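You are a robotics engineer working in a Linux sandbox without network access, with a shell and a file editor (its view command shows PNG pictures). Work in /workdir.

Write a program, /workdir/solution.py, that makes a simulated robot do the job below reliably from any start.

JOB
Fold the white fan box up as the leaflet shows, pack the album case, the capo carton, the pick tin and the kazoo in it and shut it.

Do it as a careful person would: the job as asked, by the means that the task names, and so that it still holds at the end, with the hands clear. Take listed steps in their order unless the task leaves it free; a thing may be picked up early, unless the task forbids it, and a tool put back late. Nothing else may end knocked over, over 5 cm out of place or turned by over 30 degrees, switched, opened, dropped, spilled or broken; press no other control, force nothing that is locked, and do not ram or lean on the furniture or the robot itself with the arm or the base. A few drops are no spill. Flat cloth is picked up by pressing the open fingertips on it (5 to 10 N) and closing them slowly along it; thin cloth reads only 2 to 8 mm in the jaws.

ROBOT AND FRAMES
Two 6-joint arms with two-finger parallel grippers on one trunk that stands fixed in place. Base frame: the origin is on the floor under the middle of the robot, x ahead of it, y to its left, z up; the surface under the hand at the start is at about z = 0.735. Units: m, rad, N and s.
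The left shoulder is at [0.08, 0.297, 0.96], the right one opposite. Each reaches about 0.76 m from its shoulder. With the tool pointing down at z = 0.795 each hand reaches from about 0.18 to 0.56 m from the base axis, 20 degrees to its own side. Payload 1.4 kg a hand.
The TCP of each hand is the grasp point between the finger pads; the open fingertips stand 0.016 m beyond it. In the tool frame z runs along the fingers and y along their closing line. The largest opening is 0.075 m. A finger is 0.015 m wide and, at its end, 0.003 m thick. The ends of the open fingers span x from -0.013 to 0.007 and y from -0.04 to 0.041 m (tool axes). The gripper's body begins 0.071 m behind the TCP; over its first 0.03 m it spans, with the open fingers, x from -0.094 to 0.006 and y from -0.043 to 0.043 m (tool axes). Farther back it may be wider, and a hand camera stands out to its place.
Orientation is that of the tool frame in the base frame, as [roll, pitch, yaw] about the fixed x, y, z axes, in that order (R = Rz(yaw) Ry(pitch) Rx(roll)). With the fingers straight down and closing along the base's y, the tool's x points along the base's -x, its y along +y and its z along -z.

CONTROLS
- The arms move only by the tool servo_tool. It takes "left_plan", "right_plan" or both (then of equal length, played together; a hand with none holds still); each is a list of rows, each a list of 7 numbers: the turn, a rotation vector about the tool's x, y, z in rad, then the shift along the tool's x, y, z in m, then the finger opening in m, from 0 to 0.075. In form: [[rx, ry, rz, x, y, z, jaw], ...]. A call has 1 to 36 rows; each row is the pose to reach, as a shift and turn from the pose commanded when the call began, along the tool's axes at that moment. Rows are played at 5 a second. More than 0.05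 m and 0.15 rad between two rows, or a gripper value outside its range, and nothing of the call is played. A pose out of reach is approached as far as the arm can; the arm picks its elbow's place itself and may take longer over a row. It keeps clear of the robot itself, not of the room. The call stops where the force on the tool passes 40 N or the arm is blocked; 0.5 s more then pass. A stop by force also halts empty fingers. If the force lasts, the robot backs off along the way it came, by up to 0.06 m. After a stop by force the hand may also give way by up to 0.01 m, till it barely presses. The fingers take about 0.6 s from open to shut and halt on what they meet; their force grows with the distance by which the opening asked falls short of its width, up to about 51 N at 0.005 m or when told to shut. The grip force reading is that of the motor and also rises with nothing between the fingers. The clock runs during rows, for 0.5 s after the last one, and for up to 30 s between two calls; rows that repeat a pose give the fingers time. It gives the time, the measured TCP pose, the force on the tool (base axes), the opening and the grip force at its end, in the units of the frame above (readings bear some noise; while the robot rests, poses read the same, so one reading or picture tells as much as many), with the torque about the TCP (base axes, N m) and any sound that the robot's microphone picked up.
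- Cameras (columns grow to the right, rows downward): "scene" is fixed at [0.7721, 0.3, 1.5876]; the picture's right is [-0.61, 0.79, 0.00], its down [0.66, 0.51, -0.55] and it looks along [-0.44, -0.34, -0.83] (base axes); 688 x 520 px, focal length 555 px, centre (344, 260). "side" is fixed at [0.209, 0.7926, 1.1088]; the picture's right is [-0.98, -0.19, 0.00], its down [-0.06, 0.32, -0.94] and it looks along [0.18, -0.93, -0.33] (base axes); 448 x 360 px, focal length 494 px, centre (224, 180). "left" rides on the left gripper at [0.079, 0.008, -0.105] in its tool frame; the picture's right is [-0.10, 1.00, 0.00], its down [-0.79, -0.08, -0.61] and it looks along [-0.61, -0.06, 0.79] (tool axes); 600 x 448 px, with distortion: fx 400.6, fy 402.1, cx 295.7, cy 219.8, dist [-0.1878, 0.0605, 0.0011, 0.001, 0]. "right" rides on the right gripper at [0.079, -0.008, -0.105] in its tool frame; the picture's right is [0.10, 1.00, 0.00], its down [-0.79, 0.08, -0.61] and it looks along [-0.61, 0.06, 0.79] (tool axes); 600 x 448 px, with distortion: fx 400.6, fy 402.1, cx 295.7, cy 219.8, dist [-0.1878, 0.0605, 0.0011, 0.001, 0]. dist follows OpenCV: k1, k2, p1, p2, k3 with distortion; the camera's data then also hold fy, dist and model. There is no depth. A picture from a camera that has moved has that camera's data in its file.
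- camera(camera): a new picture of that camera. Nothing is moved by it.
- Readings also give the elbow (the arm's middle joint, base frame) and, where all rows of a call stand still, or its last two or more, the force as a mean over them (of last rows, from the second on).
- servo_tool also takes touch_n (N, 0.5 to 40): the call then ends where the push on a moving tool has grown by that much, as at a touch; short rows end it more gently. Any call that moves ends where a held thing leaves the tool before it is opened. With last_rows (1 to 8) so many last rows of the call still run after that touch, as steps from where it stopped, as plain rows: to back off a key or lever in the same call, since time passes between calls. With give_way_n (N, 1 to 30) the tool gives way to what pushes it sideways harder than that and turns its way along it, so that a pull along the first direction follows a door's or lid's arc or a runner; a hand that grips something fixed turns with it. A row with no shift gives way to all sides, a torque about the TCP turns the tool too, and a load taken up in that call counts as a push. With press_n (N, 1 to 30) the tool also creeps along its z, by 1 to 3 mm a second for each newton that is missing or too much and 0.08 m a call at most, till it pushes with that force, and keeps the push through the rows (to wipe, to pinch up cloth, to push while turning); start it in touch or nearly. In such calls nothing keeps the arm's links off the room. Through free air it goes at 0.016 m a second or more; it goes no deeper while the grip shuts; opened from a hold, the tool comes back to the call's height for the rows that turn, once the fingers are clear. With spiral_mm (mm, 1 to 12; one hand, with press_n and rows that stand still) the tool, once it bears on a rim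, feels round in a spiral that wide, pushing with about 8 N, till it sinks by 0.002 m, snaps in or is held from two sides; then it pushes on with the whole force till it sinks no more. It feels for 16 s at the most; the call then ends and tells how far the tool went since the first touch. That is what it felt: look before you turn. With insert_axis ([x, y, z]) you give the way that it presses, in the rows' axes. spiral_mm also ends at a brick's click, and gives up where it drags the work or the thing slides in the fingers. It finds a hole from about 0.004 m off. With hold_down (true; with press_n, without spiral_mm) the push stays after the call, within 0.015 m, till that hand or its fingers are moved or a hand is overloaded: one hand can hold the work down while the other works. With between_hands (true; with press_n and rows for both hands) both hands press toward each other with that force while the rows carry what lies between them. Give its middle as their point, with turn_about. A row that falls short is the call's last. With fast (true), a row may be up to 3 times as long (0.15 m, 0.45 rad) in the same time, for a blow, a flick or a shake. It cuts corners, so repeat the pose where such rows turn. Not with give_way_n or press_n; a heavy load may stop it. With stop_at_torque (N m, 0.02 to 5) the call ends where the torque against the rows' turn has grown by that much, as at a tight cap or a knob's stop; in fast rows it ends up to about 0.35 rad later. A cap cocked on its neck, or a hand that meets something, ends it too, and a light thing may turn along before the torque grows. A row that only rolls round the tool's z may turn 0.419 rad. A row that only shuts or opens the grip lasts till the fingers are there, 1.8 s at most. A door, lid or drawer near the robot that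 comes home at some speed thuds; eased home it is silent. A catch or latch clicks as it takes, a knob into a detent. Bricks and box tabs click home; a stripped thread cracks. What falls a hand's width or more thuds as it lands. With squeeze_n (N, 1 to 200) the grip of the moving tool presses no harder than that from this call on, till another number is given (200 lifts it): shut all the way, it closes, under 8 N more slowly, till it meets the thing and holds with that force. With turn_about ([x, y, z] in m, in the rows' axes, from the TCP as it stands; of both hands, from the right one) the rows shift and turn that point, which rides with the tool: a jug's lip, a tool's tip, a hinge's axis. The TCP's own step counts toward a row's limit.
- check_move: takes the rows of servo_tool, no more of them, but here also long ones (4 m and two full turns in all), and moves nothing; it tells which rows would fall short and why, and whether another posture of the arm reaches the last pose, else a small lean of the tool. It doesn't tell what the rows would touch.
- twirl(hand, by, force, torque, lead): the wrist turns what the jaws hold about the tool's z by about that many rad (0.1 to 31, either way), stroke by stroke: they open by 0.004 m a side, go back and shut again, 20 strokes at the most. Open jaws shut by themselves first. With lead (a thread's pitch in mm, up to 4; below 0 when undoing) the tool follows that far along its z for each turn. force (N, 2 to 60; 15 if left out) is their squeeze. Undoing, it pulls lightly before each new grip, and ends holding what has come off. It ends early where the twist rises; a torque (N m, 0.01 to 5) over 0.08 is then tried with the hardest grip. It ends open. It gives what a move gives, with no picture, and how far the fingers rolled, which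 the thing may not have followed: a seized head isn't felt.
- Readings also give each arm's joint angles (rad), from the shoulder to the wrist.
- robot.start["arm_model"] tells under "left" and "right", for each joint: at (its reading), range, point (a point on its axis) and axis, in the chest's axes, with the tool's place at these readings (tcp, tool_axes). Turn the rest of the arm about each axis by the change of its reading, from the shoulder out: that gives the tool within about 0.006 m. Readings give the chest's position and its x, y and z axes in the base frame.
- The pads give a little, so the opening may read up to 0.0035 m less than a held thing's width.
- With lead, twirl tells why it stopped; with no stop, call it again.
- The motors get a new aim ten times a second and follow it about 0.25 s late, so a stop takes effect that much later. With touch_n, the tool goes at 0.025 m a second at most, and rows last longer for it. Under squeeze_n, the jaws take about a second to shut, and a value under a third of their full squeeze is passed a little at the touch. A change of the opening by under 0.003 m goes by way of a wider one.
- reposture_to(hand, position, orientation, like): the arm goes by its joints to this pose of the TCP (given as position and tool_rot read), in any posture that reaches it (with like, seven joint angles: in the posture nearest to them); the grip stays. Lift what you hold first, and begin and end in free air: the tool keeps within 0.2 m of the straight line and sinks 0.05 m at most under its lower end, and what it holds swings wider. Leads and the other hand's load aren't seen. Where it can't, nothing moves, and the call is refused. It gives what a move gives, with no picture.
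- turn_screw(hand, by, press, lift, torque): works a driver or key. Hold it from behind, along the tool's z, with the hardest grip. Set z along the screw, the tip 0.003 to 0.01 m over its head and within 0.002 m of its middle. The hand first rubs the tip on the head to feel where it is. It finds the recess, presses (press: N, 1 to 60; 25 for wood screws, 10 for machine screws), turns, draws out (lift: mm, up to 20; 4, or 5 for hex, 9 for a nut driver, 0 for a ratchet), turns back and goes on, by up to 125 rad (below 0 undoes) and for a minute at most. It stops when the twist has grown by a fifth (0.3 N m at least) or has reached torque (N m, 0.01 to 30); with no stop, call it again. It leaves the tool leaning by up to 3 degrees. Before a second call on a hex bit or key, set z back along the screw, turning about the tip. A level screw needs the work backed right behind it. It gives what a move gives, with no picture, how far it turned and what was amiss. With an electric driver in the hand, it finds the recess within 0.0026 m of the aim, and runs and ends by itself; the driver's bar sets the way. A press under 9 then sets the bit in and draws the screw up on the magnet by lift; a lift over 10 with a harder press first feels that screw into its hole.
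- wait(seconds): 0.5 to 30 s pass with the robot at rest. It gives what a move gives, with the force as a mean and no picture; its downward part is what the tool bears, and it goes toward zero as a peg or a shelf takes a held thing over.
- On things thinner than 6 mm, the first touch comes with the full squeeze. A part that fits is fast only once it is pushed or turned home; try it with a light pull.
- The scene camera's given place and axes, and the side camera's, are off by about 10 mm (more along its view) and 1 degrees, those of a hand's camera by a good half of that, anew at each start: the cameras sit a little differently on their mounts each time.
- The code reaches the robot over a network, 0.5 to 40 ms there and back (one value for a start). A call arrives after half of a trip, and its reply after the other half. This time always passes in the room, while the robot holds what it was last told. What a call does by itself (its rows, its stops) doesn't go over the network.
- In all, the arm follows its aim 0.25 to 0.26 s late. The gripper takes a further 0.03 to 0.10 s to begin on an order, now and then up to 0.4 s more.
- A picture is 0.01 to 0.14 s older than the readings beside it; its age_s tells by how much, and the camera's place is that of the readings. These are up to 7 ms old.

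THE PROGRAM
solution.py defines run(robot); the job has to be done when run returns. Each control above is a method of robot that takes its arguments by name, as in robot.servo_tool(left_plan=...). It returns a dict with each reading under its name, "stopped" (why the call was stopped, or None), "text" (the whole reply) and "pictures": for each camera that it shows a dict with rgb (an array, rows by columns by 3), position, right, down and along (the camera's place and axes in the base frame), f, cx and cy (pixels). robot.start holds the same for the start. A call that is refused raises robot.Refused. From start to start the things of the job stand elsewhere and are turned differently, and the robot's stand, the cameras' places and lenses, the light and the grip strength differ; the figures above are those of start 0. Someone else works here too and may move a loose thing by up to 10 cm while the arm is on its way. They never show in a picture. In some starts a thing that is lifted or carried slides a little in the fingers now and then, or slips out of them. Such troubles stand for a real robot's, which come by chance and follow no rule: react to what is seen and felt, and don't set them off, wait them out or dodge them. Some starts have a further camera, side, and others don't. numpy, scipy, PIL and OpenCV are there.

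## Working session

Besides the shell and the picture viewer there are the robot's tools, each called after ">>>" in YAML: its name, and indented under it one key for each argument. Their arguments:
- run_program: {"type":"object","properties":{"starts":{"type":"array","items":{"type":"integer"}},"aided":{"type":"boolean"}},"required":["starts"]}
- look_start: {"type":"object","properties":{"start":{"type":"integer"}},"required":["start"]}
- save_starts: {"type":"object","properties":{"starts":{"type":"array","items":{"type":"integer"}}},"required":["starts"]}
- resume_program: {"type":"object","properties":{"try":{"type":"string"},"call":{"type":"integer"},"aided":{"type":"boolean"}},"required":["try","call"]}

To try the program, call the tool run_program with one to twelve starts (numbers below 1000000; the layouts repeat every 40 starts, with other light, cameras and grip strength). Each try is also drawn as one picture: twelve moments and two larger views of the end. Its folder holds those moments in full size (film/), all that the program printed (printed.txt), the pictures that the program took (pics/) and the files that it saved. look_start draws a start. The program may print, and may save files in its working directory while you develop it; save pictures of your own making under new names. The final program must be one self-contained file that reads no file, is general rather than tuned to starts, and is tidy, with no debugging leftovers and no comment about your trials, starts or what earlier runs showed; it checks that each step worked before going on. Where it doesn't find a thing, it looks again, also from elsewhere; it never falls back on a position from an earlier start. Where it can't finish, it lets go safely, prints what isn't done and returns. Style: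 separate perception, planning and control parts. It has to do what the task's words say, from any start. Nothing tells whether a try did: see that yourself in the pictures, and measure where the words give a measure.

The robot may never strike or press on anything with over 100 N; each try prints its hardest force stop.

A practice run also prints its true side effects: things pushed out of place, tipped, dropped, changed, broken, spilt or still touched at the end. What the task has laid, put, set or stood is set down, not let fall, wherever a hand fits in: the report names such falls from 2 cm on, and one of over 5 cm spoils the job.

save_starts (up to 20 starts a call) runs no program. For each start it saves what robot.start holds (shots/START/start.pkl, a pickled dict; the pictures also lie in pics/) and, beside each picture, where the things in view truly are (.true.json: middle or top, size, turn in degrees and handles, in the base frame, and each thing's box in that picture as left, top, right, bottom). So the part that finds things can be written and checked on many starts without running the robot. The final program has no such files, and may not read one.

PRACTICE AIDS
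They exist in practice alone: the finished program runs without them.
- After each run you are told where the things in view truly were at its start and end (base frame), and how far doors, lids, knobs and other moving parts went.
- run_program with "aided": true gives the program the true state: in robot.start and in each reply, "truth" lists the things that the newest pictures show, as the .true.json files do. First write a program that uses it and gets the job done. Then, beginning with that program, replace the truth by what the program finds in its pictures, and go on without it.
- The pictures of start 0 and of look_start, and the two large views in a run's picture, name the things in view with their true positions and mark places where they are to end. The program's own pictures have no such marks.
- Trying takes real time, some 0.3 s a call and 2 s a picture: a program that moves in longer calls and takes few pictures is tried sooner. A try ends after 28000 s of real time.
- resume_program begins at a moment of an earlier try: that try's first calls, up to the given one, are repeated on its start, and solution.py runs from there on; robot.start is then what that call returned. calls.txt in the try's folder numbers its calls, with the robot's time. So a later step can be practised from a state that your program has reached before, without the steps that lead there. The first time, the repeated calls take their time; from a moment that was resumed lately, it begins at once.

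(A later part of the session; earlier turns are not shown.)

>>> resume_program:
  try: "091_start10"
  call: 257
  aided: true

```text
start 10: the program ran to its end; ended at 1096 s after 178 calls; force stops 0; side effects: none; picture: runs/096_start10/film.png
truly, at the start (base frame, m): white fan box middle [0.348, -0.158, 0.736], turned 162.0 degrees; album case middle [0.358, 0.159, 0.754], turned -92.0 degrees; white fan box inside top [0.348, -0.16, 0.738], turned 162.0 degrees; capo carton middle [0.434, 0.157, 0.755], turned -89.0 degrees; pick tin middle [0.28, 0.16, 0.753], turned -95.0 degrees; kazoo middle [0.504, 0.156, 0.756], turned -95.0 degrees; goods board middle [0.392, 0.158, 0.739], turned -91.0 degrees; white fan box right side middle [0.236, -0.123, 0.736], turned to 0.0 degrees (shut 90.0, open 0.0); white fan box right front ear middle [0.268, -0.02, 0.736], turned to -0.0 degrees (shut 90.0, open 0.0); white fan box right back ear middle [0.203, -0.225, 0.736], turned to 0.0 degrees (shut 90.0, open 0.0); white fan box front wall middle [0.381, -0.055, 0.736], turned to -0.0 degrees (shut 90.0, open 0.0); white fan box inner wall middle [0.399, 0.002, 0.736], turned to -0.0 degrees (shut 90.0, open 0.0); white fan box wall top middle [0.39, -0.026, 0.736], turned to -0.0 degrees (shut 90.0, open 0.0); white fan box back wall middle [0.316, -0.261, 0.736], turned to -0.0 degrees (shut 90.0, open 0.0); white fan box left side middle [0.461, -0.194, 0.736], turned to 0.0 degrees (shut 90.0, open 0.0); white fan box left front ear middle [0.493, -0.091, 0.736], turned to -0.0 degrees (shut 90.0, open 0.0)
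truly, at the end (base frame, m): white fan box middle [0.39, -0.156, 0.736], turned -178.0 degrees; album case middle [0.406, -0.191, 0.748], turned -87.0 degrees; white fan box inside top [0.391, -0.158, 0.738], turned -178.0 degrees; capo carton middle [0.36, -0.128, 0.749], turned 3.0 degrees; pick tin middle [0.349, -0.188, 0.747], turned -88.0 degrees; kazoo middle [0.45, -0.174, 0.75], turned -87.0 degrees; white fan box right back ear middle [0.331, -0.237, 0.763], turned to 89.5 degrees (shut 90.0, open 0.0); white fan box back wall middle [0.394, -0.239, 0.763], turned to 87.6 degrees (shut 90.0, open 0.0); white fan box right lid wing middle [0.303, -0.163, 0.768], turned to 88.0 degrees (shut 90.0, open 0.0); white fan box lid middle [0.391, -0.163, 0.789], turned to 92.8 degrees (shut 90.0, open 0.0); white fan box right side middle [0.299, -0.16, 0.763], turned to 89.5 degrees (shut 90.0, open 0.0); white fan box left back ear middle [0.456, -0.232, 0.763], turned to 89.5 degrees (shut 90.0, open 0.0); goods board middle [0.392, 0.158, 0.739], turned -91.0 degrees; white fan box left lid wing middle [0.478, -0.157, 0.768], turned to 88.8 degrees (shut 90.0, open 0.0); white fan box left side middle [0.482, -0.153, 0.763], turned to 89.5 degrees (shut 90.0, open 0.0); white fan box wall top middle [0.388, -0.078, 0.79], turned to 80.2 degrees (shut 90.0, open 0.0)
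truly, parts that move: white fan box right side turns from 90 (shut) to 0 (open) degrees: 0 at the start, 0 to 130.1 on the way, 89.5 at the end; white fan box right front ear turns from 90 (shut) to 0 (open) degrees: -0 at the start, -1.3 to 141.1 on the way, 89.6 at the end; white fan box right back ear turns from 90 (shut) to 0 (open) degrees: 0 at the start, -0.3 to 144.4 on the way, 89.5 at the end; white fan box front wall turns from 90 (shut) to 0 (open) degrees: -0 at the start, -0.9 to 90.5 on the way, 89.5 at the end; white fan box inner wall turns from 90 (shut) to 0 (open) degrees: -0 at the start, -0 to 108.6 on the way, 98.9 at the end; white fan box wall top turns from 90 (shut) to 0 (open) degrees: -0 at the start, -0.2 to 102.8 on the way, 80.2 at the end; white fan box back wall turns from 90 (shut) to 0 (open) degrees: -0 at the start, -8.6 to 90.5 on the way, 87.6 at the end; white fan box left side turns from 90 (shut) to 0 (open) degrees: 0 at the start, 0 to 131.3 on the way, 89.5 at the end
```

```bash
cd /workdir; R=$(ls runs | tail -1); cat runs/$R/trace.txt | cut -c1-130
```

```text
far wing @257 t675
 [259] r box [ 384 -152   16] e[-11.1 -11.   -1.6] T=28/28 FW=89/90 WT=82/80 IW=98/100 FS=89/90 ffe=90/90 fbe=76/85 NS=89/89 nfe=9
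   Lifter-r(f-1 l10)
 [268] sc+r box [ 384 -149   17] e[-11.9  -8.8  -1.3] fw=11/11
 [274] sc+r box [ 383 -148   16] e[-11.6  -8.2  -1.1] fw=24/25
 [281] sc+r box [ 381 -147   15] e[-12.1  -8.6  -1.1] fw=36/37
   Bender-r(f-1 l10)
 [289] sc+r box [ 378 -148   15] e[-12.5  -9.   -1.4] fw=65/67
   Overfolder-r(f-1 l10)
 [298] sc+r box [ 378 -148   15] e[-11.7  -9.   -1.4] fw=88/89
flap @298 t793
   Lifter-r(f1 l0)
 [308] sc+r box [ 377 -147   15] e[-11.5  -8.5  -1.4] F=11/12
 [314] sc+r box [ 377 -144   15] e[-11.6  -9.1  -1.4] F=26/27
 [320] sc+r box [ 377 -140   15] e[-11.6  -9.8  -1.5] F=37/37
 [322] r LOST box [ 377 -140   15] e[-11.6  -9.8  -1.5] 
 [324] sc+r box [ 377 -140   15] e[-11.9  -9.6  -1.3] fbe=73/84
   Bender-r(f1 l10)
 [332] sc+r box [ 375 -143   15] e[-11.9 -10.   -0.9] T=11/10 BW=16/17 F=66/64
 [335] sc+r box [ 378 -157   15] e[-14.5  -1.3  -0.6] T=0/0 BW=25/28 F=67/60
tray @335 t871
album case @335 t871
 [338] l kazo 0.69 e[-16  -8  -2]
   l(f-1 l29 t0) l(f-1 l29 t12)
   slide[-0.  -9.1] width 43.5
 [350] l albu 0.83 e[-13  -7  -7] inbox[ 12 -32  13  -1] tilt0
capo carton @350 t907
   l(f-1 l15 t0) l(f-1 l15 t-6)
   slide[ 7. -0.] width 39.8
 [358] l box [ 378 -163   15] e[-14.6  -6.4  -1.1] fbe=75/84
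 [362] l capo 0.91 e[ 0 -7 -3] inbox[-30  29  14 -89] tilt0
pick tin @362 t934
   l(f-1 l29 t0) l(f-1 l29 t0)
   slide[-0.  -1.8] width 45.6
 [374] l box [ 373 -162   15] e[-13.9  -4.5  -1.1] 
 [374] l pick 0.78 e[-14  -7  -3] inbox[-42 -30  12  -1] tilt0
kazoo @374 t965
   l(f1 l29 t0) l(f-1 l29 t6)
   l(f1 l29 t0) l(f-1 l29 t6)
   slide[-0.  -0.4] width 18.5
 [388] l box [ 375 -162   15] e[-12.2  -4.6  -1.1] fbe=78/84
 [388] l kazo 0.73 e[-10 -15  -1] inbox[ 61 -22  15   0] tilt0
   l(f-1 l29 t18) l(f-1 l29 t6)
 [390] l kazo 0.75 e[-13 -16   0] inbox[ 61 -22  15   0] tilt0
 [392] l kazo 0.71 e[-16 -16   0] inbox[ 61 -22  15   0] tilt0
   slide[ 0.  29.1] width 22.8
 [400] l kazo 0.76 e[-12 -12   0] inbox[ 58 -21  15   0] tilt0
contents @400 t1016
 [402] l albu unseen inbox[ 14 -35  13   0] tilt0
 [402] l capo 0.89 e[-10  -8  -8] inbox[-29  29  14 -89] tilt0
 [402] l pick unseen inbox[-43 -29  12  -1] tilt0
 [402] l kazo 0.57 e[-22   4   6] inbox[ 58 -21  15   0] tilt0
 [405] r albu 0.72 e[-14   2  -2] inbox[ 14 -35  13   0] tilt0
 [405] r pick 0.77 e[-13  -6  -3] inbox[-43 -29  12  -1] tilt0
lid @405 t1027
  carry to [ 370. -170.    0.]
   Tucker-l(f-1 l18) LidPusher-r(f-1 l20)
 [431] sc+r box [ 378 -165    1] e[-12.2  -8.6  -0.9] BW=87/88 L=92/93 F=87/87 fbe=82/90 nbe=82/90
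DONE
end @ 435
```

```bash
cd /workdir && wc -l src/*.py dev/*.py && cat src/n_pack.py
```

```text
   156 src/a_geometry.py
   150 src/b_arm.py
   116 src/c_box.py
    32 src/d_goods.py
   486 src/e_vision.py
   119 src/f_room.py
    99 src/g_goods.py
   121 src/g_tracker.py
   111 src/h_ways.py
   652 src/i_styles.py
   310 src/j_planner.py
   159 src/k_control.py
   258 src/l_worker.py
   291 src/m_fold.py
   185 src/n_pack.py
    63 src/o_job.py
     5 dev/build.py
    29 dev/coll.py
    30 dev/dry.py
    61 dev/dry2.py
     7 dev/ed.py
    87 dev/fit0.py
    32 dev/fit1.py
    15 dev/goods0.py
    12 dev/goods1.py
    20 dev/goods2.py
    28 dev/h_lift.py
   116 dev/harness.py
    54 dev/kin.py
    16 dev/layouts.py
    16 dev/lc.py
   168 dev/lib.py
    13 dev/model.py
    12 dev/mont.py
    19 dev/over.py
     8 dev/plot.py
   308 dev/prim.py
    17 dev/probe.py
    18 dev/rg.py
    32 dev/rl.py
    11 dev/t_all.py
    28 dev/t_arm.py
    33 dev/t_cal.py
    19 dev/t_fing.py
    23 dev/t_fing2.py
    24 dev/t_geo.py
    37 dev/t_goods.py
    24 dev/t_goods2.py
    30 dev/t_mode.py
    10 dev/t_mode2.py
    15 dev/t_pack.py
    10 dev/t_plan.py
    23 dev/t_probe.py
    18 dev/t_room.py
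    16 dev/t_stat.py
    23 dev/t_stat2.py
    14 dev/t_tin.py
    17 dev/t_track.py
    12 dev/topv.py
    19 dev/vis.py
     8 dev/x_held.py
    25 dev/x_lift.py
    17 dev/x_mid.py
    10 dev/x_red.py
    23 dev/x_roll.py
    28 dev/x_v.py
  4948 total
from l_worker import *
# ======================================================================================================================
# Skills: packing
# ======================================================================================================================

LOW_CARRY, HIGH_CARRY = 45.0, 74.0     # heights of a good's underside over the other goods and over the box's walls


class Packer(Worker):
    def __init__(self, robot):
        super().__init__(robot)
        self.goods = {}       # where each good was last seen
        self.handled = []     # the name of a good for each time that it was reached for
        self.settled = set()  # the goods that may stay wherever they lie in the box

    # ---- Looking

    def note_good(self, good, view, middle, span):
        sighting = sight_resting_good(self.tracker.belief, self.planner.room, view, good, middle, span)
        if sighting:
            self.goods[good.name] = sighting.frame
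        return sighting

    def views_of_goods(self, is_box_first):
        """Pictures from one place after another, each with the middle and the span of the area that it shows."""
        board, box = self.planner.room.board[:3, 3], self.tracker.box[:3, 3]
        at_box = [("left", box), ("right", box)]
        at_board = [("left", board), ("left", (board + box) / 2)]
        around = [("right", box - 150 * Y), ("left", board + 130 * Y), ("left", board - 100 * X), ("left", board + 100 * X)]
        for hand, middle in (at_box + at_board if is_box_first else at_board + at_box) + around:
            spot = apply(inverse(self.tracker.box), middle)[:2]
            worth, parts = self.choose(looking_task(hand, -20 * SIDE[hand], -10, 0, spot, 170, OPEN_BOX))
            if worth > 0:
                self.hover(parts)
                yield self.rig.view(hand), middle, 220
        yield from ((view, (board + box) / 2, 380) for view in self.search_views())

    def find_good(self, good):
        for view, middle, span in self.views_of_goods(good.name in self.handled):
            for other in GOODS.values():
                if other.name not in self.goods:
                    self.note_good(other, view, middle, span)
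            if good.name in self.goods:
                return
        raise Unfinished(f"the {good.name} can't be found")

    def is_packed(self, good):
        """Whether a good was last seen in the box, and in its slot as long as that matters."""
        if good.name not in self.goods:
            return False
        frame = inverse(self.tracker.box) @ self.goods[good.name]
        points, wanted = apply(frame, good.corners), apply(good.place_in_box, good.corners)
        if good.name in self.settled or self.handled.count(good.name) > 1:
            return block_distance(points, *PACKING_SPACE).max() < 8
        miss = np.linalg.norm(points[:, None] - wanted, axis=-1).min(1).max()
        return block_distance(points, *PACKING_SPACE).max() < 0 and miss < 16

    def look_at_good(self, picker):
        """The picker for the good as the hand sees it now; None if the good isn't under the hand."""
        good, expected = picker.good, self.goods.pop(picker.good.name)
        sighting = self.note_good(good, self.rig.view(picker.hand), expected[:3, 3], 130)
        if not sighting:
            return None
        seen = picker.over(inverse(self.tracker.box) @ sighting.frame)
        distance, angle = separation(picker.stance.frame, seen.stance.frame)
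        return seen if distance < 15 and angle < 12 else None

    def slide_in_hand(self, placer, view):
        """By how much the good that a hand holds lies off the fingers along its length, in the box frame."""
        held = self.rig.measured(placer.hand) @ inverse(placer.at(0).tool) @ placer.stance.frame
        sighting = sight_good(self.tracker.belief, view, placer.good, held, 30)
        return placer.stance.frame[:3, 1] * (apply(inverse(held), sighting.frame[:3, 3])[1] if sighting else 0.0)

    # ---- Handling

    def holds_good(self, handler):
        return 10 < self.rig.width(handler.hand) < handler.good.size[0] + 9 and self.rig.grip_force(handler.hand) > 5

    def lagging(self, part):
        """How far the fingertips stand beside where they were sent, in the box frame."""
        aimed, measured = (apply(tool, TIP_Z * Z) for tool in (self.rig.aimed(part.hand).tool, self.rig.measured(part.hand)))
        return (aimed - measured) @ self.tracker.box[:3, :3] * [1, 1, 0]

    def get_over(self, good):
        """Brings a hand close over a good. Returns its parts for taking and placing it; none if it's packed already."""
        for _ in range(5):
            if good.name not in self.goods:
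                self.find_good(good)
            parts = self.planner.plan_handling(good, self.goods[good.name])
            if not parts:
                del self.goods[good.name]
                break
            self.hover(parts[:1])
            picker = self.look_at_good(parts[0])
            if self.is_packed(good):
                return ()
            if picker:
                self.do((picker, picker.approach()))
                closer = self.look_at_good(picker)
                if closer:
                    return closer, parts[1]
                self.do((picker, [picker.hover()]))
        raise Interrupted(f"no hand can get at the {good.name}")

    def take_good(self, picker):
        self.handled.append(picker.good.name)
        aimed = picker.moved(self.lagging(picker))
        self.do((aimed, aimed.touch_down()))
        if self.felt(picker, picker.tip())[1] > picker.tip_height + 11:
            raise Interrupted(f"a finger stands on the {picker.good.name}")
        self.do((aimed, aimed.close()), squeeze=picker.SQUEEZE)
        if not self.await_grip(picker, picker.SQUEEZE / 2) or not self.holds_good(picker):
            raise Interrupted(f"the {picker.good.name} isn't between the fingers")

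    def carry_good(self, handler, ways):
        self.looked = set()
        self.rig.move({handler.hand: ways}, self.tracker.box, holding=True)
        if not self.holds_good(handler):
            raise Interrupted(f"the {handler.good.name} has slipped out of the fingers")

    def way_over(self, start, end):
        """A way between two places of a good that stays low, but for where it crosses the box."""
        tools, ways = [handler.at(-handler.stance.frame[2, 3]).tool for handler in (start, end)], []
        for share in np.linspace(0, 1, 3 + int(separation(*tools)[0] / 35)):
            tool = between(*tools, share)
            gap = np.linalg.norm(card_points(self.tracker.folds)[:, :2] - tool[:2, 3], axis=1).min()
            ways.append(Way(shifted(tool, np.interp(gap, (95, 130), (HIGH_CARRY, LOW_CARRY)) * Z), stride=25))
        return [start.at(3, (0, 0), rows=2), replace(ways[0], stride=12), *ways[1:], Way(rows=2)]

    def set_down(self, placer):
        self.carry_good(placer, [placer.at(36, stride=12), Way(rows=2)])
        placer = placer.moved(self.lagging(placer))
        self.carry_good(placer, placer.touch_down())
        self.goods[placer.good.name] = self.tracker.box @ placer.stance.frame
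        self.do((placer, placer.let_go(self.rig.width(placer.hand))))

    def bring_to_box(self, picker, placer):
        planned = self.tracker.box
        self.carry_good(placer, self.way_over(picker, placer))
        view = self.rig.view(placer.hand)
        slide = self.slide_in_hand(placer, view)
        self.tracker.unsettle(2, 0.7, 0.5)
        if not self.tracker.correct([view]) and not self.sees_box("scene"):
            raise Interrupted("the box isn't in sight")
        if separation(planned, self.tracker.box)[0] > 10:
            self.carry_good(placer, [placer.at(HIGH_CARRY), Way(rows=2)])
        self.set_down(placer.moved(-slide))

    def put_back(self, picker, origin):
        """Sets a good that can't be brought to its slot down where it was taken from."""
        picker = picker.over(inverse(self.tracker.box) @ origin)
        here = inverse(self.tracker.box) @ self.rig.measured(picker.hand)
        self.carry_good(picker, [Way(shifted(here, max(0, HIGH_CARRY + 20 - here[2, 3]) * Z), [], 0), picker.at(HIGH_CARRY)])
        self.set_down(picker)

    def pack(self, name):
        good, names = GOODS[name], list(GOODS)
        self.make_room(name, [self.planner.stages[other][0] for other in names[names.index(name):]])
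        parts = self.get_over(good)
        if not parts:
            return True
        picker, placer = parts
        self.take_good(picker)
        origin = self.goods[name]
        try:
            self.bring_to_box(picker, placer)
        except Interrupted:
            if self.holds_good(picker):
                self.put_back(picker, origin)
            raise
        view, expected = self.rig.view(placer.hand), self.goods.pop(name)
        self.tracker.unsettle(3, 1, 0.5)
        self.tracker.correct([view])
        self.note_good(good, view, expected[:3, 3], 100)
        return self.is_packed(good)

    def check_contents(self, _):
        """Looks for all goods anew, and packs those that don't lie in the box."""
        self.goods.clear()
        self.settled = set(GOODS)
        for name, good in GOODS.items():
            if name not in self.goods:
                self.find_good(good)
        strays = [name for name, good in GOODS.items() if not self.is_packed(good)]
        return all([self.pack(name) for name in strays])
```

```bash
cd /workdir && cat src/o_job.py && cat dev/harness.py && cat dev/dry2.py && cat dev/stub.sh
```

```text
from m_fold import *
from n_pack import *
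# ======================================================================================================================
# The job
# ======================================================================================================================


class Job(BoxFolder, Packer):
    def __init__(self, robot):
        super().__init__(robot)
        self.steps = []       # those that are left, each with its name, its skill and its number of tries

    def list_steps(self):
        place = self.tracker.belief["box"]
        walls = sorted(WALLS_UP, key=lambda name: -self.planner.rate(self.planner.stages[name], place))
        self.planner.stages = {name: self.planner.stages[name] for name in (*walls, *self.planner.stages)}
        return ([(name, self.stand_panel_up, 16) for name in walls] + [(name, self.fold_ear, 5) for name in EARS]
                + [("front wall", self.raise_front_wall, 4), ("wall top", self.crease_wall_top, 4)]
                + [("inner wall", self.lock_front, 8), ("back wall", self.fold_back_wall, 4)]
                + [(name, self.stand_panel_up, 18) for name in ("near wing", "far wing", "flap")]
                + [("tray", self.set_tray_down, 4)] + [(name, self.pack, 6) for name in GOODS]
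                + [("contents", self.check_contents, 3), ("lid", self.shut_lid, 3)])

    def insist(self, name, skill, tries):
        """Repeats a skill until it tells that its step is done."""
        is_upset = False
        for _ in range(tries):
            try:
                if is_upset:
                    self.back_off()
                    self.look("scene", *HANDS)
                    is_upset = False
                if skill(name):
                    return
            except Interrupted:
                self.failed += self.busy
                is_upset = True
        raise Unfinished(f"the step with the {name} didn't succeed")

    def work(self):
        if not self.steps:
            self.survey()
            self.steps = self.list_steps()
        while self.steps:
            self.insist(*self.steps[0])
            del self.steps[0]

    def clear_hands(self):
        """Lets go of everything and parks the hands."""
        self.back_off()
        with suppress(Interrupted):
            if self.planner.room:
                self.go_to({})


def run(robot):
    job = Job(robot)
    try:
        job.work()
        print("The box is folded, packed and shut.")
    except Unfinished as reason:
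        print(f"Stopped, as {reason}. Not done: {', '.join(step[0] for step in job.steps) or 'all steps'}.")
    job.clear_hands()
"""development wrapper: logging, truth comparison, checkpoints"""
import sys,pickle,time,traceback,types,os,shutil,glob
import numpy as np
np.set_printoptions(precision=1,suppress=True,linewidth=200)
TN={'far wall':'left side','near wall':'right side','far front ear':'left front ear','far back ear':'left back ear','near front ear':'right front ear','near back ear':'right back ear','far wing':'left lid wing','near wing':'right lid wing','flap':'lid flap','front wall':'front wall','wall top':'wall top','inner wall':'inner wall','back wall':'back wall','lid':'lid'}
SH={'far wall':'FS','near wall':'NS','far front ear':'ffe','far back ear':'fbe','near front ear':'nfe','near back ear':'nbe','far wing':'fw','near wing':'nw','flap':'F','front wall':'FW','wall top':'WT','inner wall':'IW','back wall':'BW','lid':'L','base':'T'}
def truth_state(th):
    b=th.get('white fan box')
    if not b: return None,{}
    yaw=(b['yaw'])%360-180; t=b.get('tilt',0); f={n:th['white fan box '+m]['now'] for n,m in TN.items() if 'now' in th.get('white fan box '+m,{})}
    f['base']=t if t>3 else 0
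    if 'back wall' in f: f['back wall']-=f['base']
    back=81.5*(1-np.cos(np.radians(f['base'])))
    return np.array([b['centre'][0]*1e3-np.sin(np.radians(yaw))*back,b['centre'][1]*1e3+np.cos(np.radians(yaw))*back,yaw]),f
import builtins
TRACE=[]
def print(*a):
    if not TRACE: TRACE.append(open('trace.txt','w'))
    builtins.print(*a,file=TRACE[0],flush=True)
class Proxy:
    def __init__(s,robot): s.r=robot; s.start=robot.start; s.Refused=robot.Refused; s.n=0; s.th={}; s.calls=[]; s.note(robot.start)
    def note(s,r): s.th.update({t['name']:t for t in r.get('truth',[])}); s.now={t['name'] for t in r.get('truth',[])}
    def __getattr__(s,name):
        def call(**k):
            r=getattr(s.r,name)(**k); s.n+=1; s.note(r)
            fr=[f'{f.name}:{f.lineno}' for f in traceback.extract_stack()[:-1] if f.filename.endswith(('m_fold.py','n_pack.py','o_job.py'))][-1:]
            s.calls.append(dict(n=s.n,name=name,at=fr,r={a:b for a,b in r.items() if a not in('pictures','truth')},truth=truth_state(s.th),aim={h:s.job.rig.aimed(h).tool for h in('left','right')} if hasattr(s,'job') and 'job' in s.__dict__ else None,box=s.job.tracker.box if 'job' in s.__dict__ else None,belief=s.job.tracker.belief.mean.copy() if 'job' in s.__dict__ else None))
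            for l in r.get('text','').split('\n'):
                if l.startswith(('stopped','heard')) or 'out of reach' in l: print(f'  [{s.n}]',fr,l[:150])
            return r
        return call
def launch(robot,resume=None,until=None,cheat=False,hook=None,verbose=0,patience=99,calls=9999):
    os.makedirs('src',exist_ok=True)
    for f in glob.glob('/workdir/src/*.py'): shutil.copy(f,'src')
    sys.path.insert(0,os.path.abspath('src')); sys.dont_write_bytecode=True
    import o_job as J
    P=Proxy(robot); looks=[]
    if resume:
        st=pickle.load(open(resume,'rb')); P.start=dict(robot.start,**st['readings']); P.start['pictures']={c:None for c in st['cams']}; P.n=st['n']; P.th=st['th']
    job=J.Job(P); P.job=job
    if resume:
        job.tracker.__dict__.update(st['tracker']); job.rig.arms=st['arms']; job.planner.room=st['room']; job.planner.maps=st['maps'] if st.get('ver')==VER() else {}
        job.list_steps_order=st['order']; job.planner.stages={n:job.planner.stages[n] for n in (*[o for o in st['order'] if o in job.planner.stages],*job.planner.stages)}
        keep=dict(job.planner.stages); al={s[0]:s for s in job.list_steps()}; job.planner.stages=keep; job.steps=[al[n] for n in al if n not in st['done']]
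        for k,v in st.get('extra',{}).items(): setattr(job,k,v)
    done=list(st['done']) if resume else []
    T=job.tracker; correct=T.correct
    def logged(views,doubts=()):
        before=pickle.dumps(T.__dict__ and {k:v for k,v in T.__dict__.items() if not callable(v)}); ok=correct(views,doubts); tb,tf=truth_state(P.th)
        looks.append(dict(n=P.n,tracker=before,views=[(v.camera,v.src) for v in views],doubts=doubts,truth=(tb,tf),ok=ok,th=dict(P.th)))
        f=T.folds; last=logged.__dict__.setdefault('last',{}); ch=[n for n in f if abs(f[n]-last.get(n,0))>4 or (n in tf and abs(f[n]-tf[n])>4 and abs(f[n]-tf[n]-last.get('e'+n,0))>2)]
        for n in ch: last[n]=f[n]; last['e'+n]=f[n]-tf.get(n,f[n])
        e=T.belief['box']-tb if tb is not None else np.zeros(3); jump=np.abs(e-last.get('e',np.zeros(3)))*[1,1,2]; last['e']=e
        if ch or not ok or jump.max()>3 or verbose: print(f" [{P.n}] {'+'.join(v.camera[0]+v.camera[1]*(v.camera[0]=='s') for v in views)} {'' if ok else 'LOST '}box {T.belief['box'].round().astype(int)} e{e}",' '.join(f"{SH[n]}={f[n]:.0f}"+(f"/{tf[n]:.0f}" if n in tf else '') for n in ch))
        if cheat and tb is not None:
            for n in tf:
                if abs(f[n]-tf[n])>9: T.belief.reset(n,tf[n],3); print('   cheat',n)
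        return ok
    T.correct=logged
    def view(camera):
        pic=P.camera(camera=camera)['pictures'][camera]; v=J.View(camera,pic,job.rig.readings); import cv2
        v.src=({k:(cv2.imencode('.png',np.asarray(x))[1] if k=='rgb' else x) for k,x in pic.items()},{k:x for k,x in job.rig.readings.items() if k not in('pictures','truth')}); return v
    job.rig.view=view
    insist=job.insist
    def step(name,skill,tries):
        pickle.dump(dict(tracker={k:v for k,v in T.__dict__.items() if not callable(v)},arms=job.rig.arms,room=job.planner.room,maps=job.planner.maps,ver=VER(),order=list(job.planner.stages),done=list(done),n=P.n,th=P.th,cams=job.fixed_cameras,readings={k:x for k,x in job.rig.readings.items() if k not in('pictures','truth')},extra={k:getattr(job,k) for k in('goods','handled','settled') if hasattr(job,k)}),open(name.replace(' ','_')+'.pkl','wb'))
        if name==until: raise SystemExit
        print(f'{name} @{P.n} t{job.rig.readings.get("time",0):.0f}')
        def tried(n):
            count.append(1)
            if len(count)>patience+{'wall':8,'wing':10,'flap':8}.get(n.split()[-1],0)*(n not in('front wall','back wall','inner wall')) or P.n>calls: print('impatient'); raise SystemExit
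            try: return skill(n)
            except J.Interrupted as e: print('  interrupted:',str(e)[:60]); raise
        count=[]
        insist(name,tried,tries); done.append(name)
    job.insist=step
    carry=job.carry
    def carried(goal): print('  carry to',goal); return carry(goal)
    job.carry=carried
    gr=job.get_ready
    def ready(task):
        parts=gr(task); d=' '.join(describe(p) for p in parts)
        if d!=ready.__dict__.get('d'): print('  ',d)
        ready.d=d; return parts
    job.get_ready=ready
    ng=job.note_good
    def noted(good,view,middle,span):
        s=ng(good,view,middle,span); t=P.th.get(good.name); o=''
        if s and t: o=f" e{np.r_[s.frame[:2,3]-np.array(t['centre'][:2])*1e3,J.wrap(J.place_of(s.frame)[2]-t['yaw']-90,180)].round().astype(int)}"
        tb=truth_state(P.th)[0]
        if t and tb is not None:
            q=J.apply(J.inverse(J.on_table(tb)),np.array(t['centre'])*1e3)
            if np.abs(q[:2]).max()<100: o+=f" inbox{np.r_[q,J.wrap(t['yaw']+90-tb[2]+45,180)-45].round().astype(int)} tilt{t.get('tilt')}"
        looks.append(dict(n=P.n,good=good.name,tracker=pickle.dumps({k:v for k,v in T.__dict__.items() if not callable(v)}),views=[(view.camera,view.src)],middle=middle,span=span,th=dict(P.th)))
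        if verbose or not s or 'inbox' in o or (t and np.abs(s.frame[:2,3]-np.array(t['centre'][:2])*1e3).max()>12): print(f" [{P.n}] {view.camera[0]} {good.name[:4]} "+(f"{s.score:.2f}"+o if s else 'unseen'+o))
        return s
    job.note_good=noted
    ph=job.planner.plan_handling
    def planned(good,frame):
        parts=ph(good,frame); print('  ',' '.join(describe(p)[8:] for p in parts)); return parts
    job.planner.plan_handling=planned
    sl=job.slide_in_hand
    def slid(placer,view):
        r=sl(placer,view); print(f'   slide{r[:2]} width {job.rig.width(placer.hand):.1f}'); return r
    job.slide_in_hand=slid
    if hook: hook(job,J,P)
    try: job.work(); job.clear_hands(); print('DONE')
    except SystemExit: pass
    except Exception as e: m=('EXC',repr(e),[f'{f.name}:{f.lineno}' for f in traceback.extract_tb(e.__traceback__)][2:]); print(*m); builtins.print(*m)
    finally: pickle.dump(dict(looks=looks,calls=P.calls),open('log.pkl','wb')); print('end @',P.n)
def describe(p):
    s=f'{type(p).__name__}-{p.hand[0]}'
    if hasattr(p,'stance'): return s+f'(f{p.stance.facing} l{p.stance.lean:.0f}'+(f' t{p.tilt})' if hasattr(p,'good') else ')')
    a=p.axes; return s+'(y%.0f %.0f %.0f)'%(np.degrees(np.arctan2(-a[0,1],a[1,1])),*np.degrees(np.arcsin(a[:2,2])))
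def VER():
    import hashlib; return hashlib.md5(b''.join(open(f'/workdir/src/{n}.py','rb').read() for n in('i_styles','j_planner'))).hexdigest()
"""dry run: ideal robot, expectations come true"""
import sys,pickle,time,traceback; sys.path[:0]=['/workdir/src','/workdir/dev']
import o_job as J
from o_job import *
from harness import describe
np.set_printoptions(precision=0,suppress=True,linewidth=200)
rooms=pickle.load(open('/workdir/dev/rooms.pkl','rb'))
class Fake:
    Refused=ValueError
    def __init__(s,k):
        s.start=pickle.load(open(f'/workdir/shots/{k}/start.pkl','rb')); s.n=0; s.warn={}
    def reply(s):
        r=dict(stopped=None,text='heard: click',time=0); s.n+=1
        for h in HANDS:
            a=s.job.rig.arms[h]; M=Posture(h,a.joints).tool
            r.update({h+'_position':M[:3,3]/1000,h+'_tool_rot':Rotation.from_matrix(M[:3,:3]).as_euler('xyz'),h+'_width':s.width(h,a)/1000,h+'_grip_force':40})
        return r
    def width(s,h,a):
        f=[x.name for x in traceback.extract_stack()]
        return 67 if 'lift_flat' in f else 50 if 'overfold' in f else max(a.jaw,2.4)
    def servo_tool(s,**k):
        rig=s.job.rig; where=[x.name for x in traceback.extract_stack() if x.filename.endswith(('o_job.py','l_worker.py'))and x.name not in('do',)][-1]
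        Q={}
        for h in HANDS:
            if h+'_plan' in k:
                rows=np.array(k[h+'_plan']); assert len(rows)<=36 and np.isfinite(rows).all()
                M=np.array([s.cmd[h]@pose(rotation(r[:3]),r[3:6]*1000) for r in rows]); 
                for A,B in zip([s.cmd[h],*M],M): d,a=separation(A,B); assert d<50 and a<8.59,(d,a)
                s.cmd[h]=M[-1]; Q[h]=joints_for(h,M)
        n=len(next(iter(Q.values())))
        P={h:Posture(h,Q[h] if h in Q else np.tile(joints_for(h,s.cmd[h]),(n,1))) for h in HANDS}
        for key,v,lim in [('arms',arm_distance(P['left'],P['right']).min(),12)]+[(w+h[0],v,l) for h in Q for w,v,l in(('plate',body_distance(P[h].tool).min(),8),('reach',reach_margin(Q[h]).min(),-4))]:
            if v<lim: s.warn[where+':'+key]=min(round(v),s.warn.get(where+':'+key,99))
        return s.reply()
    def wait(s,**k): return s.reply()
    def reposture_to(s,hand,position,orientation):
        M=pose(Rotation.from_euler('xyz',orientation).as_matrix(),np.array(position)*1000); s.__dict__.setdefault('cmd',{})[hand]=M; s.job.rig.arms[hand].joints=joints_for(hand,M); return s.reply()
def dry(k,verbose):
    F=Fake(k); job=Job(F); F.job=job; room,tr=rooms[k]; out=[]; t=time.time(); pics=[0]
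    def view(c): pics[0]+=1
    job.rig.view=view; job.tracker.correct=lambda v,d=():True; job.tracker.fit_fingers=lambda v:None
    def find(*sp): job.tracker.belief.reset('box',tr,1)
    job.find_box=find
    def mr(v): job.planner.room=room
    job.map_room=mr
    carry=job.carry
    def carried(g): carry(g); out.append('>%.0f,%.0f,%.0f'%tuple(job.tracker.belief['box']))
    job.carry=carried; ins=job.insist
    def step(n,s,tr_): out.append('|'+''.join(w[0] for w in n.split())); ins(n,s,tr_)
    job.insist=step; gr=job.get_ready
    def ready(task):
        w,p=job.choose(task); d=' '.join(map(describe,p))+' %.0f'%w
        if (verbose or w<8) and d!=out[-1]: out.append(d)
        return gr(task)
    job.get_ready=ready
    if hasattr(J,'Goods'): import dry_goods; dry_goods.patch(job,J,k)
    try: job.work()
    except (Unfinished,Interrupted) as e: out.append('FAIL '+str(e))
    print(k,'e%.0f by%.0f'%(room.edge,room.board[1,3]),tr,' '.join(out),F.warn,'calls',F.n,'pics',pics[0],'t%.0f'%(time.time()-t),flush=True)
if __name__=='__main__':
    for k in sys.argv[2:]: dry(int(k),int(sys.argv[1]))
#!/bin/bash
printf "import sys; sys.path.insert(0,'/workdir/dev'); import harness\ndef run(robot): harness.launch(robot, $1)\n" > /workdir/solution.py
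```

```bash
cd /workdir && cat src/l_worker.py src/d_goods.py
```

```text
from j_planner import *
from k_control import *
# ======================================================================================================================
# Skills: looking, getting into position and moving the box
# ======================================================================================================================

# Yaw, leans along u and v, the v looked at and the height of the views that tell how each arm truly stands.
SURVEY = {"right": ((0, 0, 0, 0, 170), (55, 0, 0, 40, 120), (90, 20, 0, -40, 100), (-50, 0, 0, -220, 130), (15, 10, 25, 0, 110)),
          "left": ((-45, 0, 0, 110, 170), (-95, 0, -10, 60, 130), (-10, 10, -30, 90, 100))}
WHOLE_TABLE = (np.array([420.0, -170.0, 0.0]), (250, 290, 80))
NEARBY = (130, 130, 32)


class Worker:
    """Joins perception, planning and control."""

    def __init__(self, robot):
        self.tracker = Tracker()
        self.rig = Rig(robot, self.tracker)
        self.planner = Planner(self.tracker)
        self.fixed_cameras = [camera for camera in ("scene", "side") if camera in robot.start["pictures"]]
        self.doubts = ()      # other states of the folds that the last move may have left
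        self.looked = set()   # cameras that have looked since the last move
        self.busy = ()        # the parts that the hands are playing
        self.failed = []      # parts that didn't do what they should

    def do(self, *paths, squeeze=None):
        """Plays pairs of a part and its ways, in the box frame, together."""
        self.looked = set()
        self.rig.move({part.hand: ways for part, ways in paths}, self.tracker.box, squeeze)

    def foresee(self, folds, *doubts, shift=4.0):
        """Tells the tracker what the coming move should do to the folds, and what it may do instead."""
        self.tracker.unsettle(shift, shift / 3)
        self.tracker.expect(folds)
        self.doubts = doubts

    def felt(self, part, contact):
        """Where a point of a hand is in the plane of its stance."""
        return part.stance.locate(inverse(self.tracker.box) @ self.rig.measured(part.hand), contact)

    def await_grip(self, part, force):
        """Gives slow jaws time to come up to a force, and tells whether they did."""
        for _ in range(3):
            if self.rig.grip_force(part.hand) < force:
                self.do((part, [Way(rows=3)]))
        return self.rig.grip_force(part.hand) >= force

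    def check_holds(self, *parts, tolerance=22):
        """Makes sure that hands which press on the box haven't slipped off it."""
        for part in parts:
            tools = self.rig.measured(part.hand), self.rig.aimed(part.hand).tool
            if length(apply(tools[0], TIP_Z * Z) - apply(tools[1], TIP_Z * Z)) > tolerance:
                raise Interrupted(f"the {part.hand} hand has slipped")

    # ---- Travel

    def routes(self, goals, order):
        """The least gap and the paths when the hands go to their goals one after the other."""
        postures, gaps, paths = {hand: self.rig.aimed(hand) for hand in HANDS}, [0.0], []
        for hand in order:
            goal = goals[hand]
            arrived = Posture(hand, joints_for(hand, goal.tool))
            distance, angle = separation(postures[hand].tool, goal.tool)
            if distance > 12 or angle > 4 or abs(goal.jaw - self.rig.arms[hand].jaw) > 1:
                opening = max(goal.jaw, self.rig.arms[hand].jaw)
                gap, tools = self.planner.route(postures[hand], goal.tool, postures[OTHER[hand]], opening)
                paths.append({hand: [Way(tool, [], goal.jaw, rows=1) for tool in tools] + [Way(rows=1)]})
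                gaps += [gap, arm_distance(arrived, postures[OTHER[hand]]) - 15]
                postures[hand] = arrived
        return min(gaps), paths

    def go_to(self, hovers):
        """Brings hands to ways given in the base frame, and parks the others."""
        parked = {hand: Way(PARKED[hand], jaw=self.rig.arms[hand].jaw) for hand in HANDS}
        orders = (HANDS, HANDS[::-1]) if "left" not in hovers else (HANDS[::-1], HANDS)
        gap, paths = max((self.routes({**parked, **hovers}, order) for order in orders), key=lambda route: route[0])
        if gap < -10 and hovers:
            self.go_to({})
            gap, paths = max((self.routes({**parked, **hovers}, order) for order in orders), key=lambda route: route[0])
        for path in paths:
            self.looked = set()
            self.rig.move(path, squeeze=FULL_SQUEEZE)
            self.rig.check_arrival(*path)

    def hover(self, parts):
        self.busy = parts
        self.go_to({part.hand: replace(part.hover(), tool=self.tracker.box @ part.hover().tool) for part in parts})

    def extra_cost(self, part):
        """Prefers parts that haven't failed and that begin near where the hand is."""
        joints = joints_for(part.hand, self.tracker.box @ part.hover().tool)
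        return 10 * self.failed.count(part) + 1.5 * np.abs(joints - self.rig.aimed(part.hand).joints).max()

    def choose(self, task):
        return self.planner.choose(task, self.tracker.box[None], self.extra_cost)

    def get_ready(self, task):
        """Brings the best parts for a task over the box, and looks from there."""
        for _ in range(3):
            planned = self.tracker.box
            worth, parts = self.choose(task)
            if worth < 0:
                break
            self.hover(parts)
            if self.look(*(part.hand for part in parts)):
                distance, angle = separation(planned, self.tracker.box)
                if distance < 15 and angle < 5:
                    return parts
        raise Interrupted("the box doesn't lie where the hands can work on it")

    def back_off(self):
        """Unloads the hands, lets go of what they pinch and lifts them off the box."""
        for hand in HANDS:
            tool, width = self.rig.measured(hand), self.rig.width(hand)
            if tool[2, 3] < TABLE_Z + 190:
                opening = min(WIDEST, width + 25)
                drawn = Way(shifted(tool, -50 * tool[:3, 2]), stride=15)
                with suppress(Interrupted):
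                    self.rig.move({hand: [Way(tool, [], rows=5), Way(jaw=opening, rows=4), drawn, raised(drawn, 40)]},
                                  squeeze=FULL_SQUEEZE)
        self.looked = set()
        self.tracker.unsettle(8, 3, 4)

    # ---- Looking

    def sees_box(self, *cameras):
        found = self.tracker.correct([self.rig.view(camera) for camera in cameras], self.doubts)
        if found:
            self.doubts = ()
            self.looked |= set(cameras)
        return found

    def look(self, *cameras):
        """Looks at the box. Tells whether it was in sight, so that the hands didn't have to leave and search."""
        cameras = [camera for camera in cameras if camera not in self.looked]
        if not cameras or self.sees_box(*cameras):
            return True
        self.tracker.unsettle(8, 3, 3)
        if self.sees_box("scene", *(camera for camera in cameras if camera != "scene")):
            return True
        self.back_off()
        self.find_box((self.tracker.belief["box"].copy(), NEARBY), WHOLE_TABLE)
        return False

    def search_views(self):
        """Pictures of the table from one place after another."""
        if self.planner.room:
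            self.go_to({})
        yield from (self.rig.view(camera) for camera in self.fixed_cameras)
        for hand, y in (("right", -180), ("left", 100), ("right", -360)):
            self.rig.reposture(hand, pose(DOWN, (290, y, 1020)))
            view = self.rig.view(hand)
            self.rig.reposture(hand, PARKED[hand])
            yield view

    def find_box(self, *areas):
        for view in self.search_views():
            self.tracker.note_posture(view)
            if any(self.tracker.search(view, *area, self.doubts) for area in areas):
                self.doubts = ()
                return view
        raise Unfinished("the box can't be found")

    def map_room(self, views):
        board, _ = max((search_board(self.tracker.belief, view) for view in views), key=lambda found: found[1])
        self.planner.room = Room(self.tracker.belief, views, board)

    def survey(self):
        for _ in range(4):
            with suppress(Interrupted):
                if self.gauge_blank():
                    return
        raise Unfinished("the blank can't be measured")

    def gauge_blank(self):
        """Finds the flat blank, uses it as a gauge for the arms and cameras, and maps the table."""
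        for hand in HANDS:
            self.rig.reposture(hand, PARKED[hand])
        self.tracker.belief = first_belief()
        self.map_room([self.find_box(WHOLE_TABLE)])
        seen = [sum(self.survey_view(hand, *style) for style in styles) for hand, styles in SURVEY.items()]
        self.go_to({"left": Way(pose(DOWN, (300, 190, 1000)), jaw=WIDEST)})
        overview = self.rig.view("left")
        self.go_to({})
        views = [self.rig.view(camera) for camera in self.fixed_cameras]
        if min(seen) < 2 or not self.tracker.correct(views[:1]):
            return False
        self.tracker.correct(views[1:] + [overview])
        self.map_room([views[0], overview])
        return True

    def survey_view(self, hand, yaw, lean_u, lean_v, v, height):
        worth, parts = self.choose(looking_task(hand, yaw, lean_u, lean_v, (0, v), height, {}))
        if worth < 0:
            return False
        self.hover(parts)
        view = self.rig.view(hand)
        self.tracker.fit_fingers(view)
        return self.tracker.correct([view])

    # ---- Sliding the box

    def pinch(self, pincher):
        """Takes a standing panel between the fingers."""
        self.do((pincher, pincher.take()), squeeze=FULL_SQUEEZE)
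        self.tracker.unsettle(3, 1)
        self.tracker.belief.loosen(pincher.name, 3)
        if not self.await_grip(pincher, 15) or not 0.8 < self.rig.width(pincher.hand) < 5:
            raise Interrupted(f"the {pincher.name} isn't between the fingers")

    def grip_on_box(self, part):
        return inverse(self.rig.measured(part.hand)) @ self.tracker.box

    def follow(self, part, grip):
        """Moves the believed box along with the hand that holds it."""
        self.tracker.belief["box"][:] = place_of(self.rig.measured(part.hand) @ grip)

    def carry(self, goal):
        """Slides the box toward a place. Tells whether a hand is able to."""
        part, places = self.planner.plan_carry(goal, self.tracker.folds, self.extra_cost)
        if part:
            self.slide(part, places)
        return part is not None

    def slide(self, part, places):
        self.hover([part])
        if not self.look(part.hand) or length(self.tracker.belief["box"] - places[0]) > 15:
            return
        if isinstance(part, Pincher):
            self.pinch(part)
        else:
            self.do((part, part.press()))
        grip, start = self.grip_on_box(part), self.tracker.belief["box"].copy()
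        places[:, 2] += start[2] - places[0, 2]
        tool = inverse(self.tracker.box) @ self.rig.aimed(part.hand).tool
        pushes = None if isinstance(part, Pincher) else [(part.force * (0.45 * unit((places[-1] - start) * [1, 1, 0]) - Z), TIP_Z * Z)]
        slide = [Way(on_table(place) @ tool, pushes, stride=18) for place in np.linspace(start, places[-1], 5)[1:]]
        try:
            self.rig.move({part.hand: slide + [Way(rows=2)]}, holding=pushes is None)
        finally:
            self.follow(part, grip)
            slip = 3 if isinstance(part, Pincher) else 5 + 0.15 * length(places[-1] - start)
            self.tracker.unsettle(slip, slip / 2.5)
        self.do((part, part.let_go()))
        self.look(part.hand)

    def make_room(self, stage, tasks):
        """Slides the box until the hands can do the tasks that are left of a stage."""
        names = list(self.planner.stages)
        later = [self.planner.stages[name] for name in names[names.index(stage) + 1:][:5]]
        for attempt in range(5):
            worth = self.planner.rate(tasks, self.tracker.belief["box"])
            if worth > 9 - 2 * attempt:
                return
            best, goal = self.planner.best_place(tasks, later, self.tracker.folds)
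            if worth > max(best - 3, 1) or not self.carry(goal):
                return
from c_box import *
# ======================================================================================================================
# Model of the goods
# ======================================================================================================================


@dataclass(frozen=True)
class Good:
    """A block. Its frame lies under its middle, with x across it and y along it."""
    name: str
    size: tuple
    tints: tuple           # for each of its colours, the logs of red over green and of green over blue, and their spreads
    tint_height: float     # of the middle of what has these tints: its top, or its top and sides
    ink: float             # by how much its print is at least brighter than the ground, as a log
    slot: tuple            # u, v and yaw of its place in the box

    @property
    def corners(self):
        return corners((-0.5, -0.5, 0), (0.5, 0.5, 1)) * self.size

    @property
    def place_in_box(self):
        return pose(turn(Z, self.slot[2]), (*self.slot[:2], CARD))


# The slots leave room for the fingers beside each good when they are filled in this order, and for the wings and flap.
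GOODS = {good.name: good for good in (
    Good("album case", (44, 80, 20), ((0.09, 0.19, 0.11, 0.13),), 20, -0.22, (9, -38, 0)),
    Good("capo carton", (40, 95, 22), ((0.62, 0.55, 0.17, 0.2),), 11, 0.3, (-28, 34, 90)),
    Good("pick tin", (46, 62, 18), ((-0.38, 0.05, 0.17, 0.14),), 18, 0.45, (-47, -32, 0)),
    Good("kazoo", (21, 114, 15), ((0.27, 1.2, 0.14, 0.35), (0.9, 0.17, 0.17, 0.13)), 14, 0, (56, -6, 0)))}
PACKING_SPACE = ((-84, -87, -10), (84, 68, 52))
```

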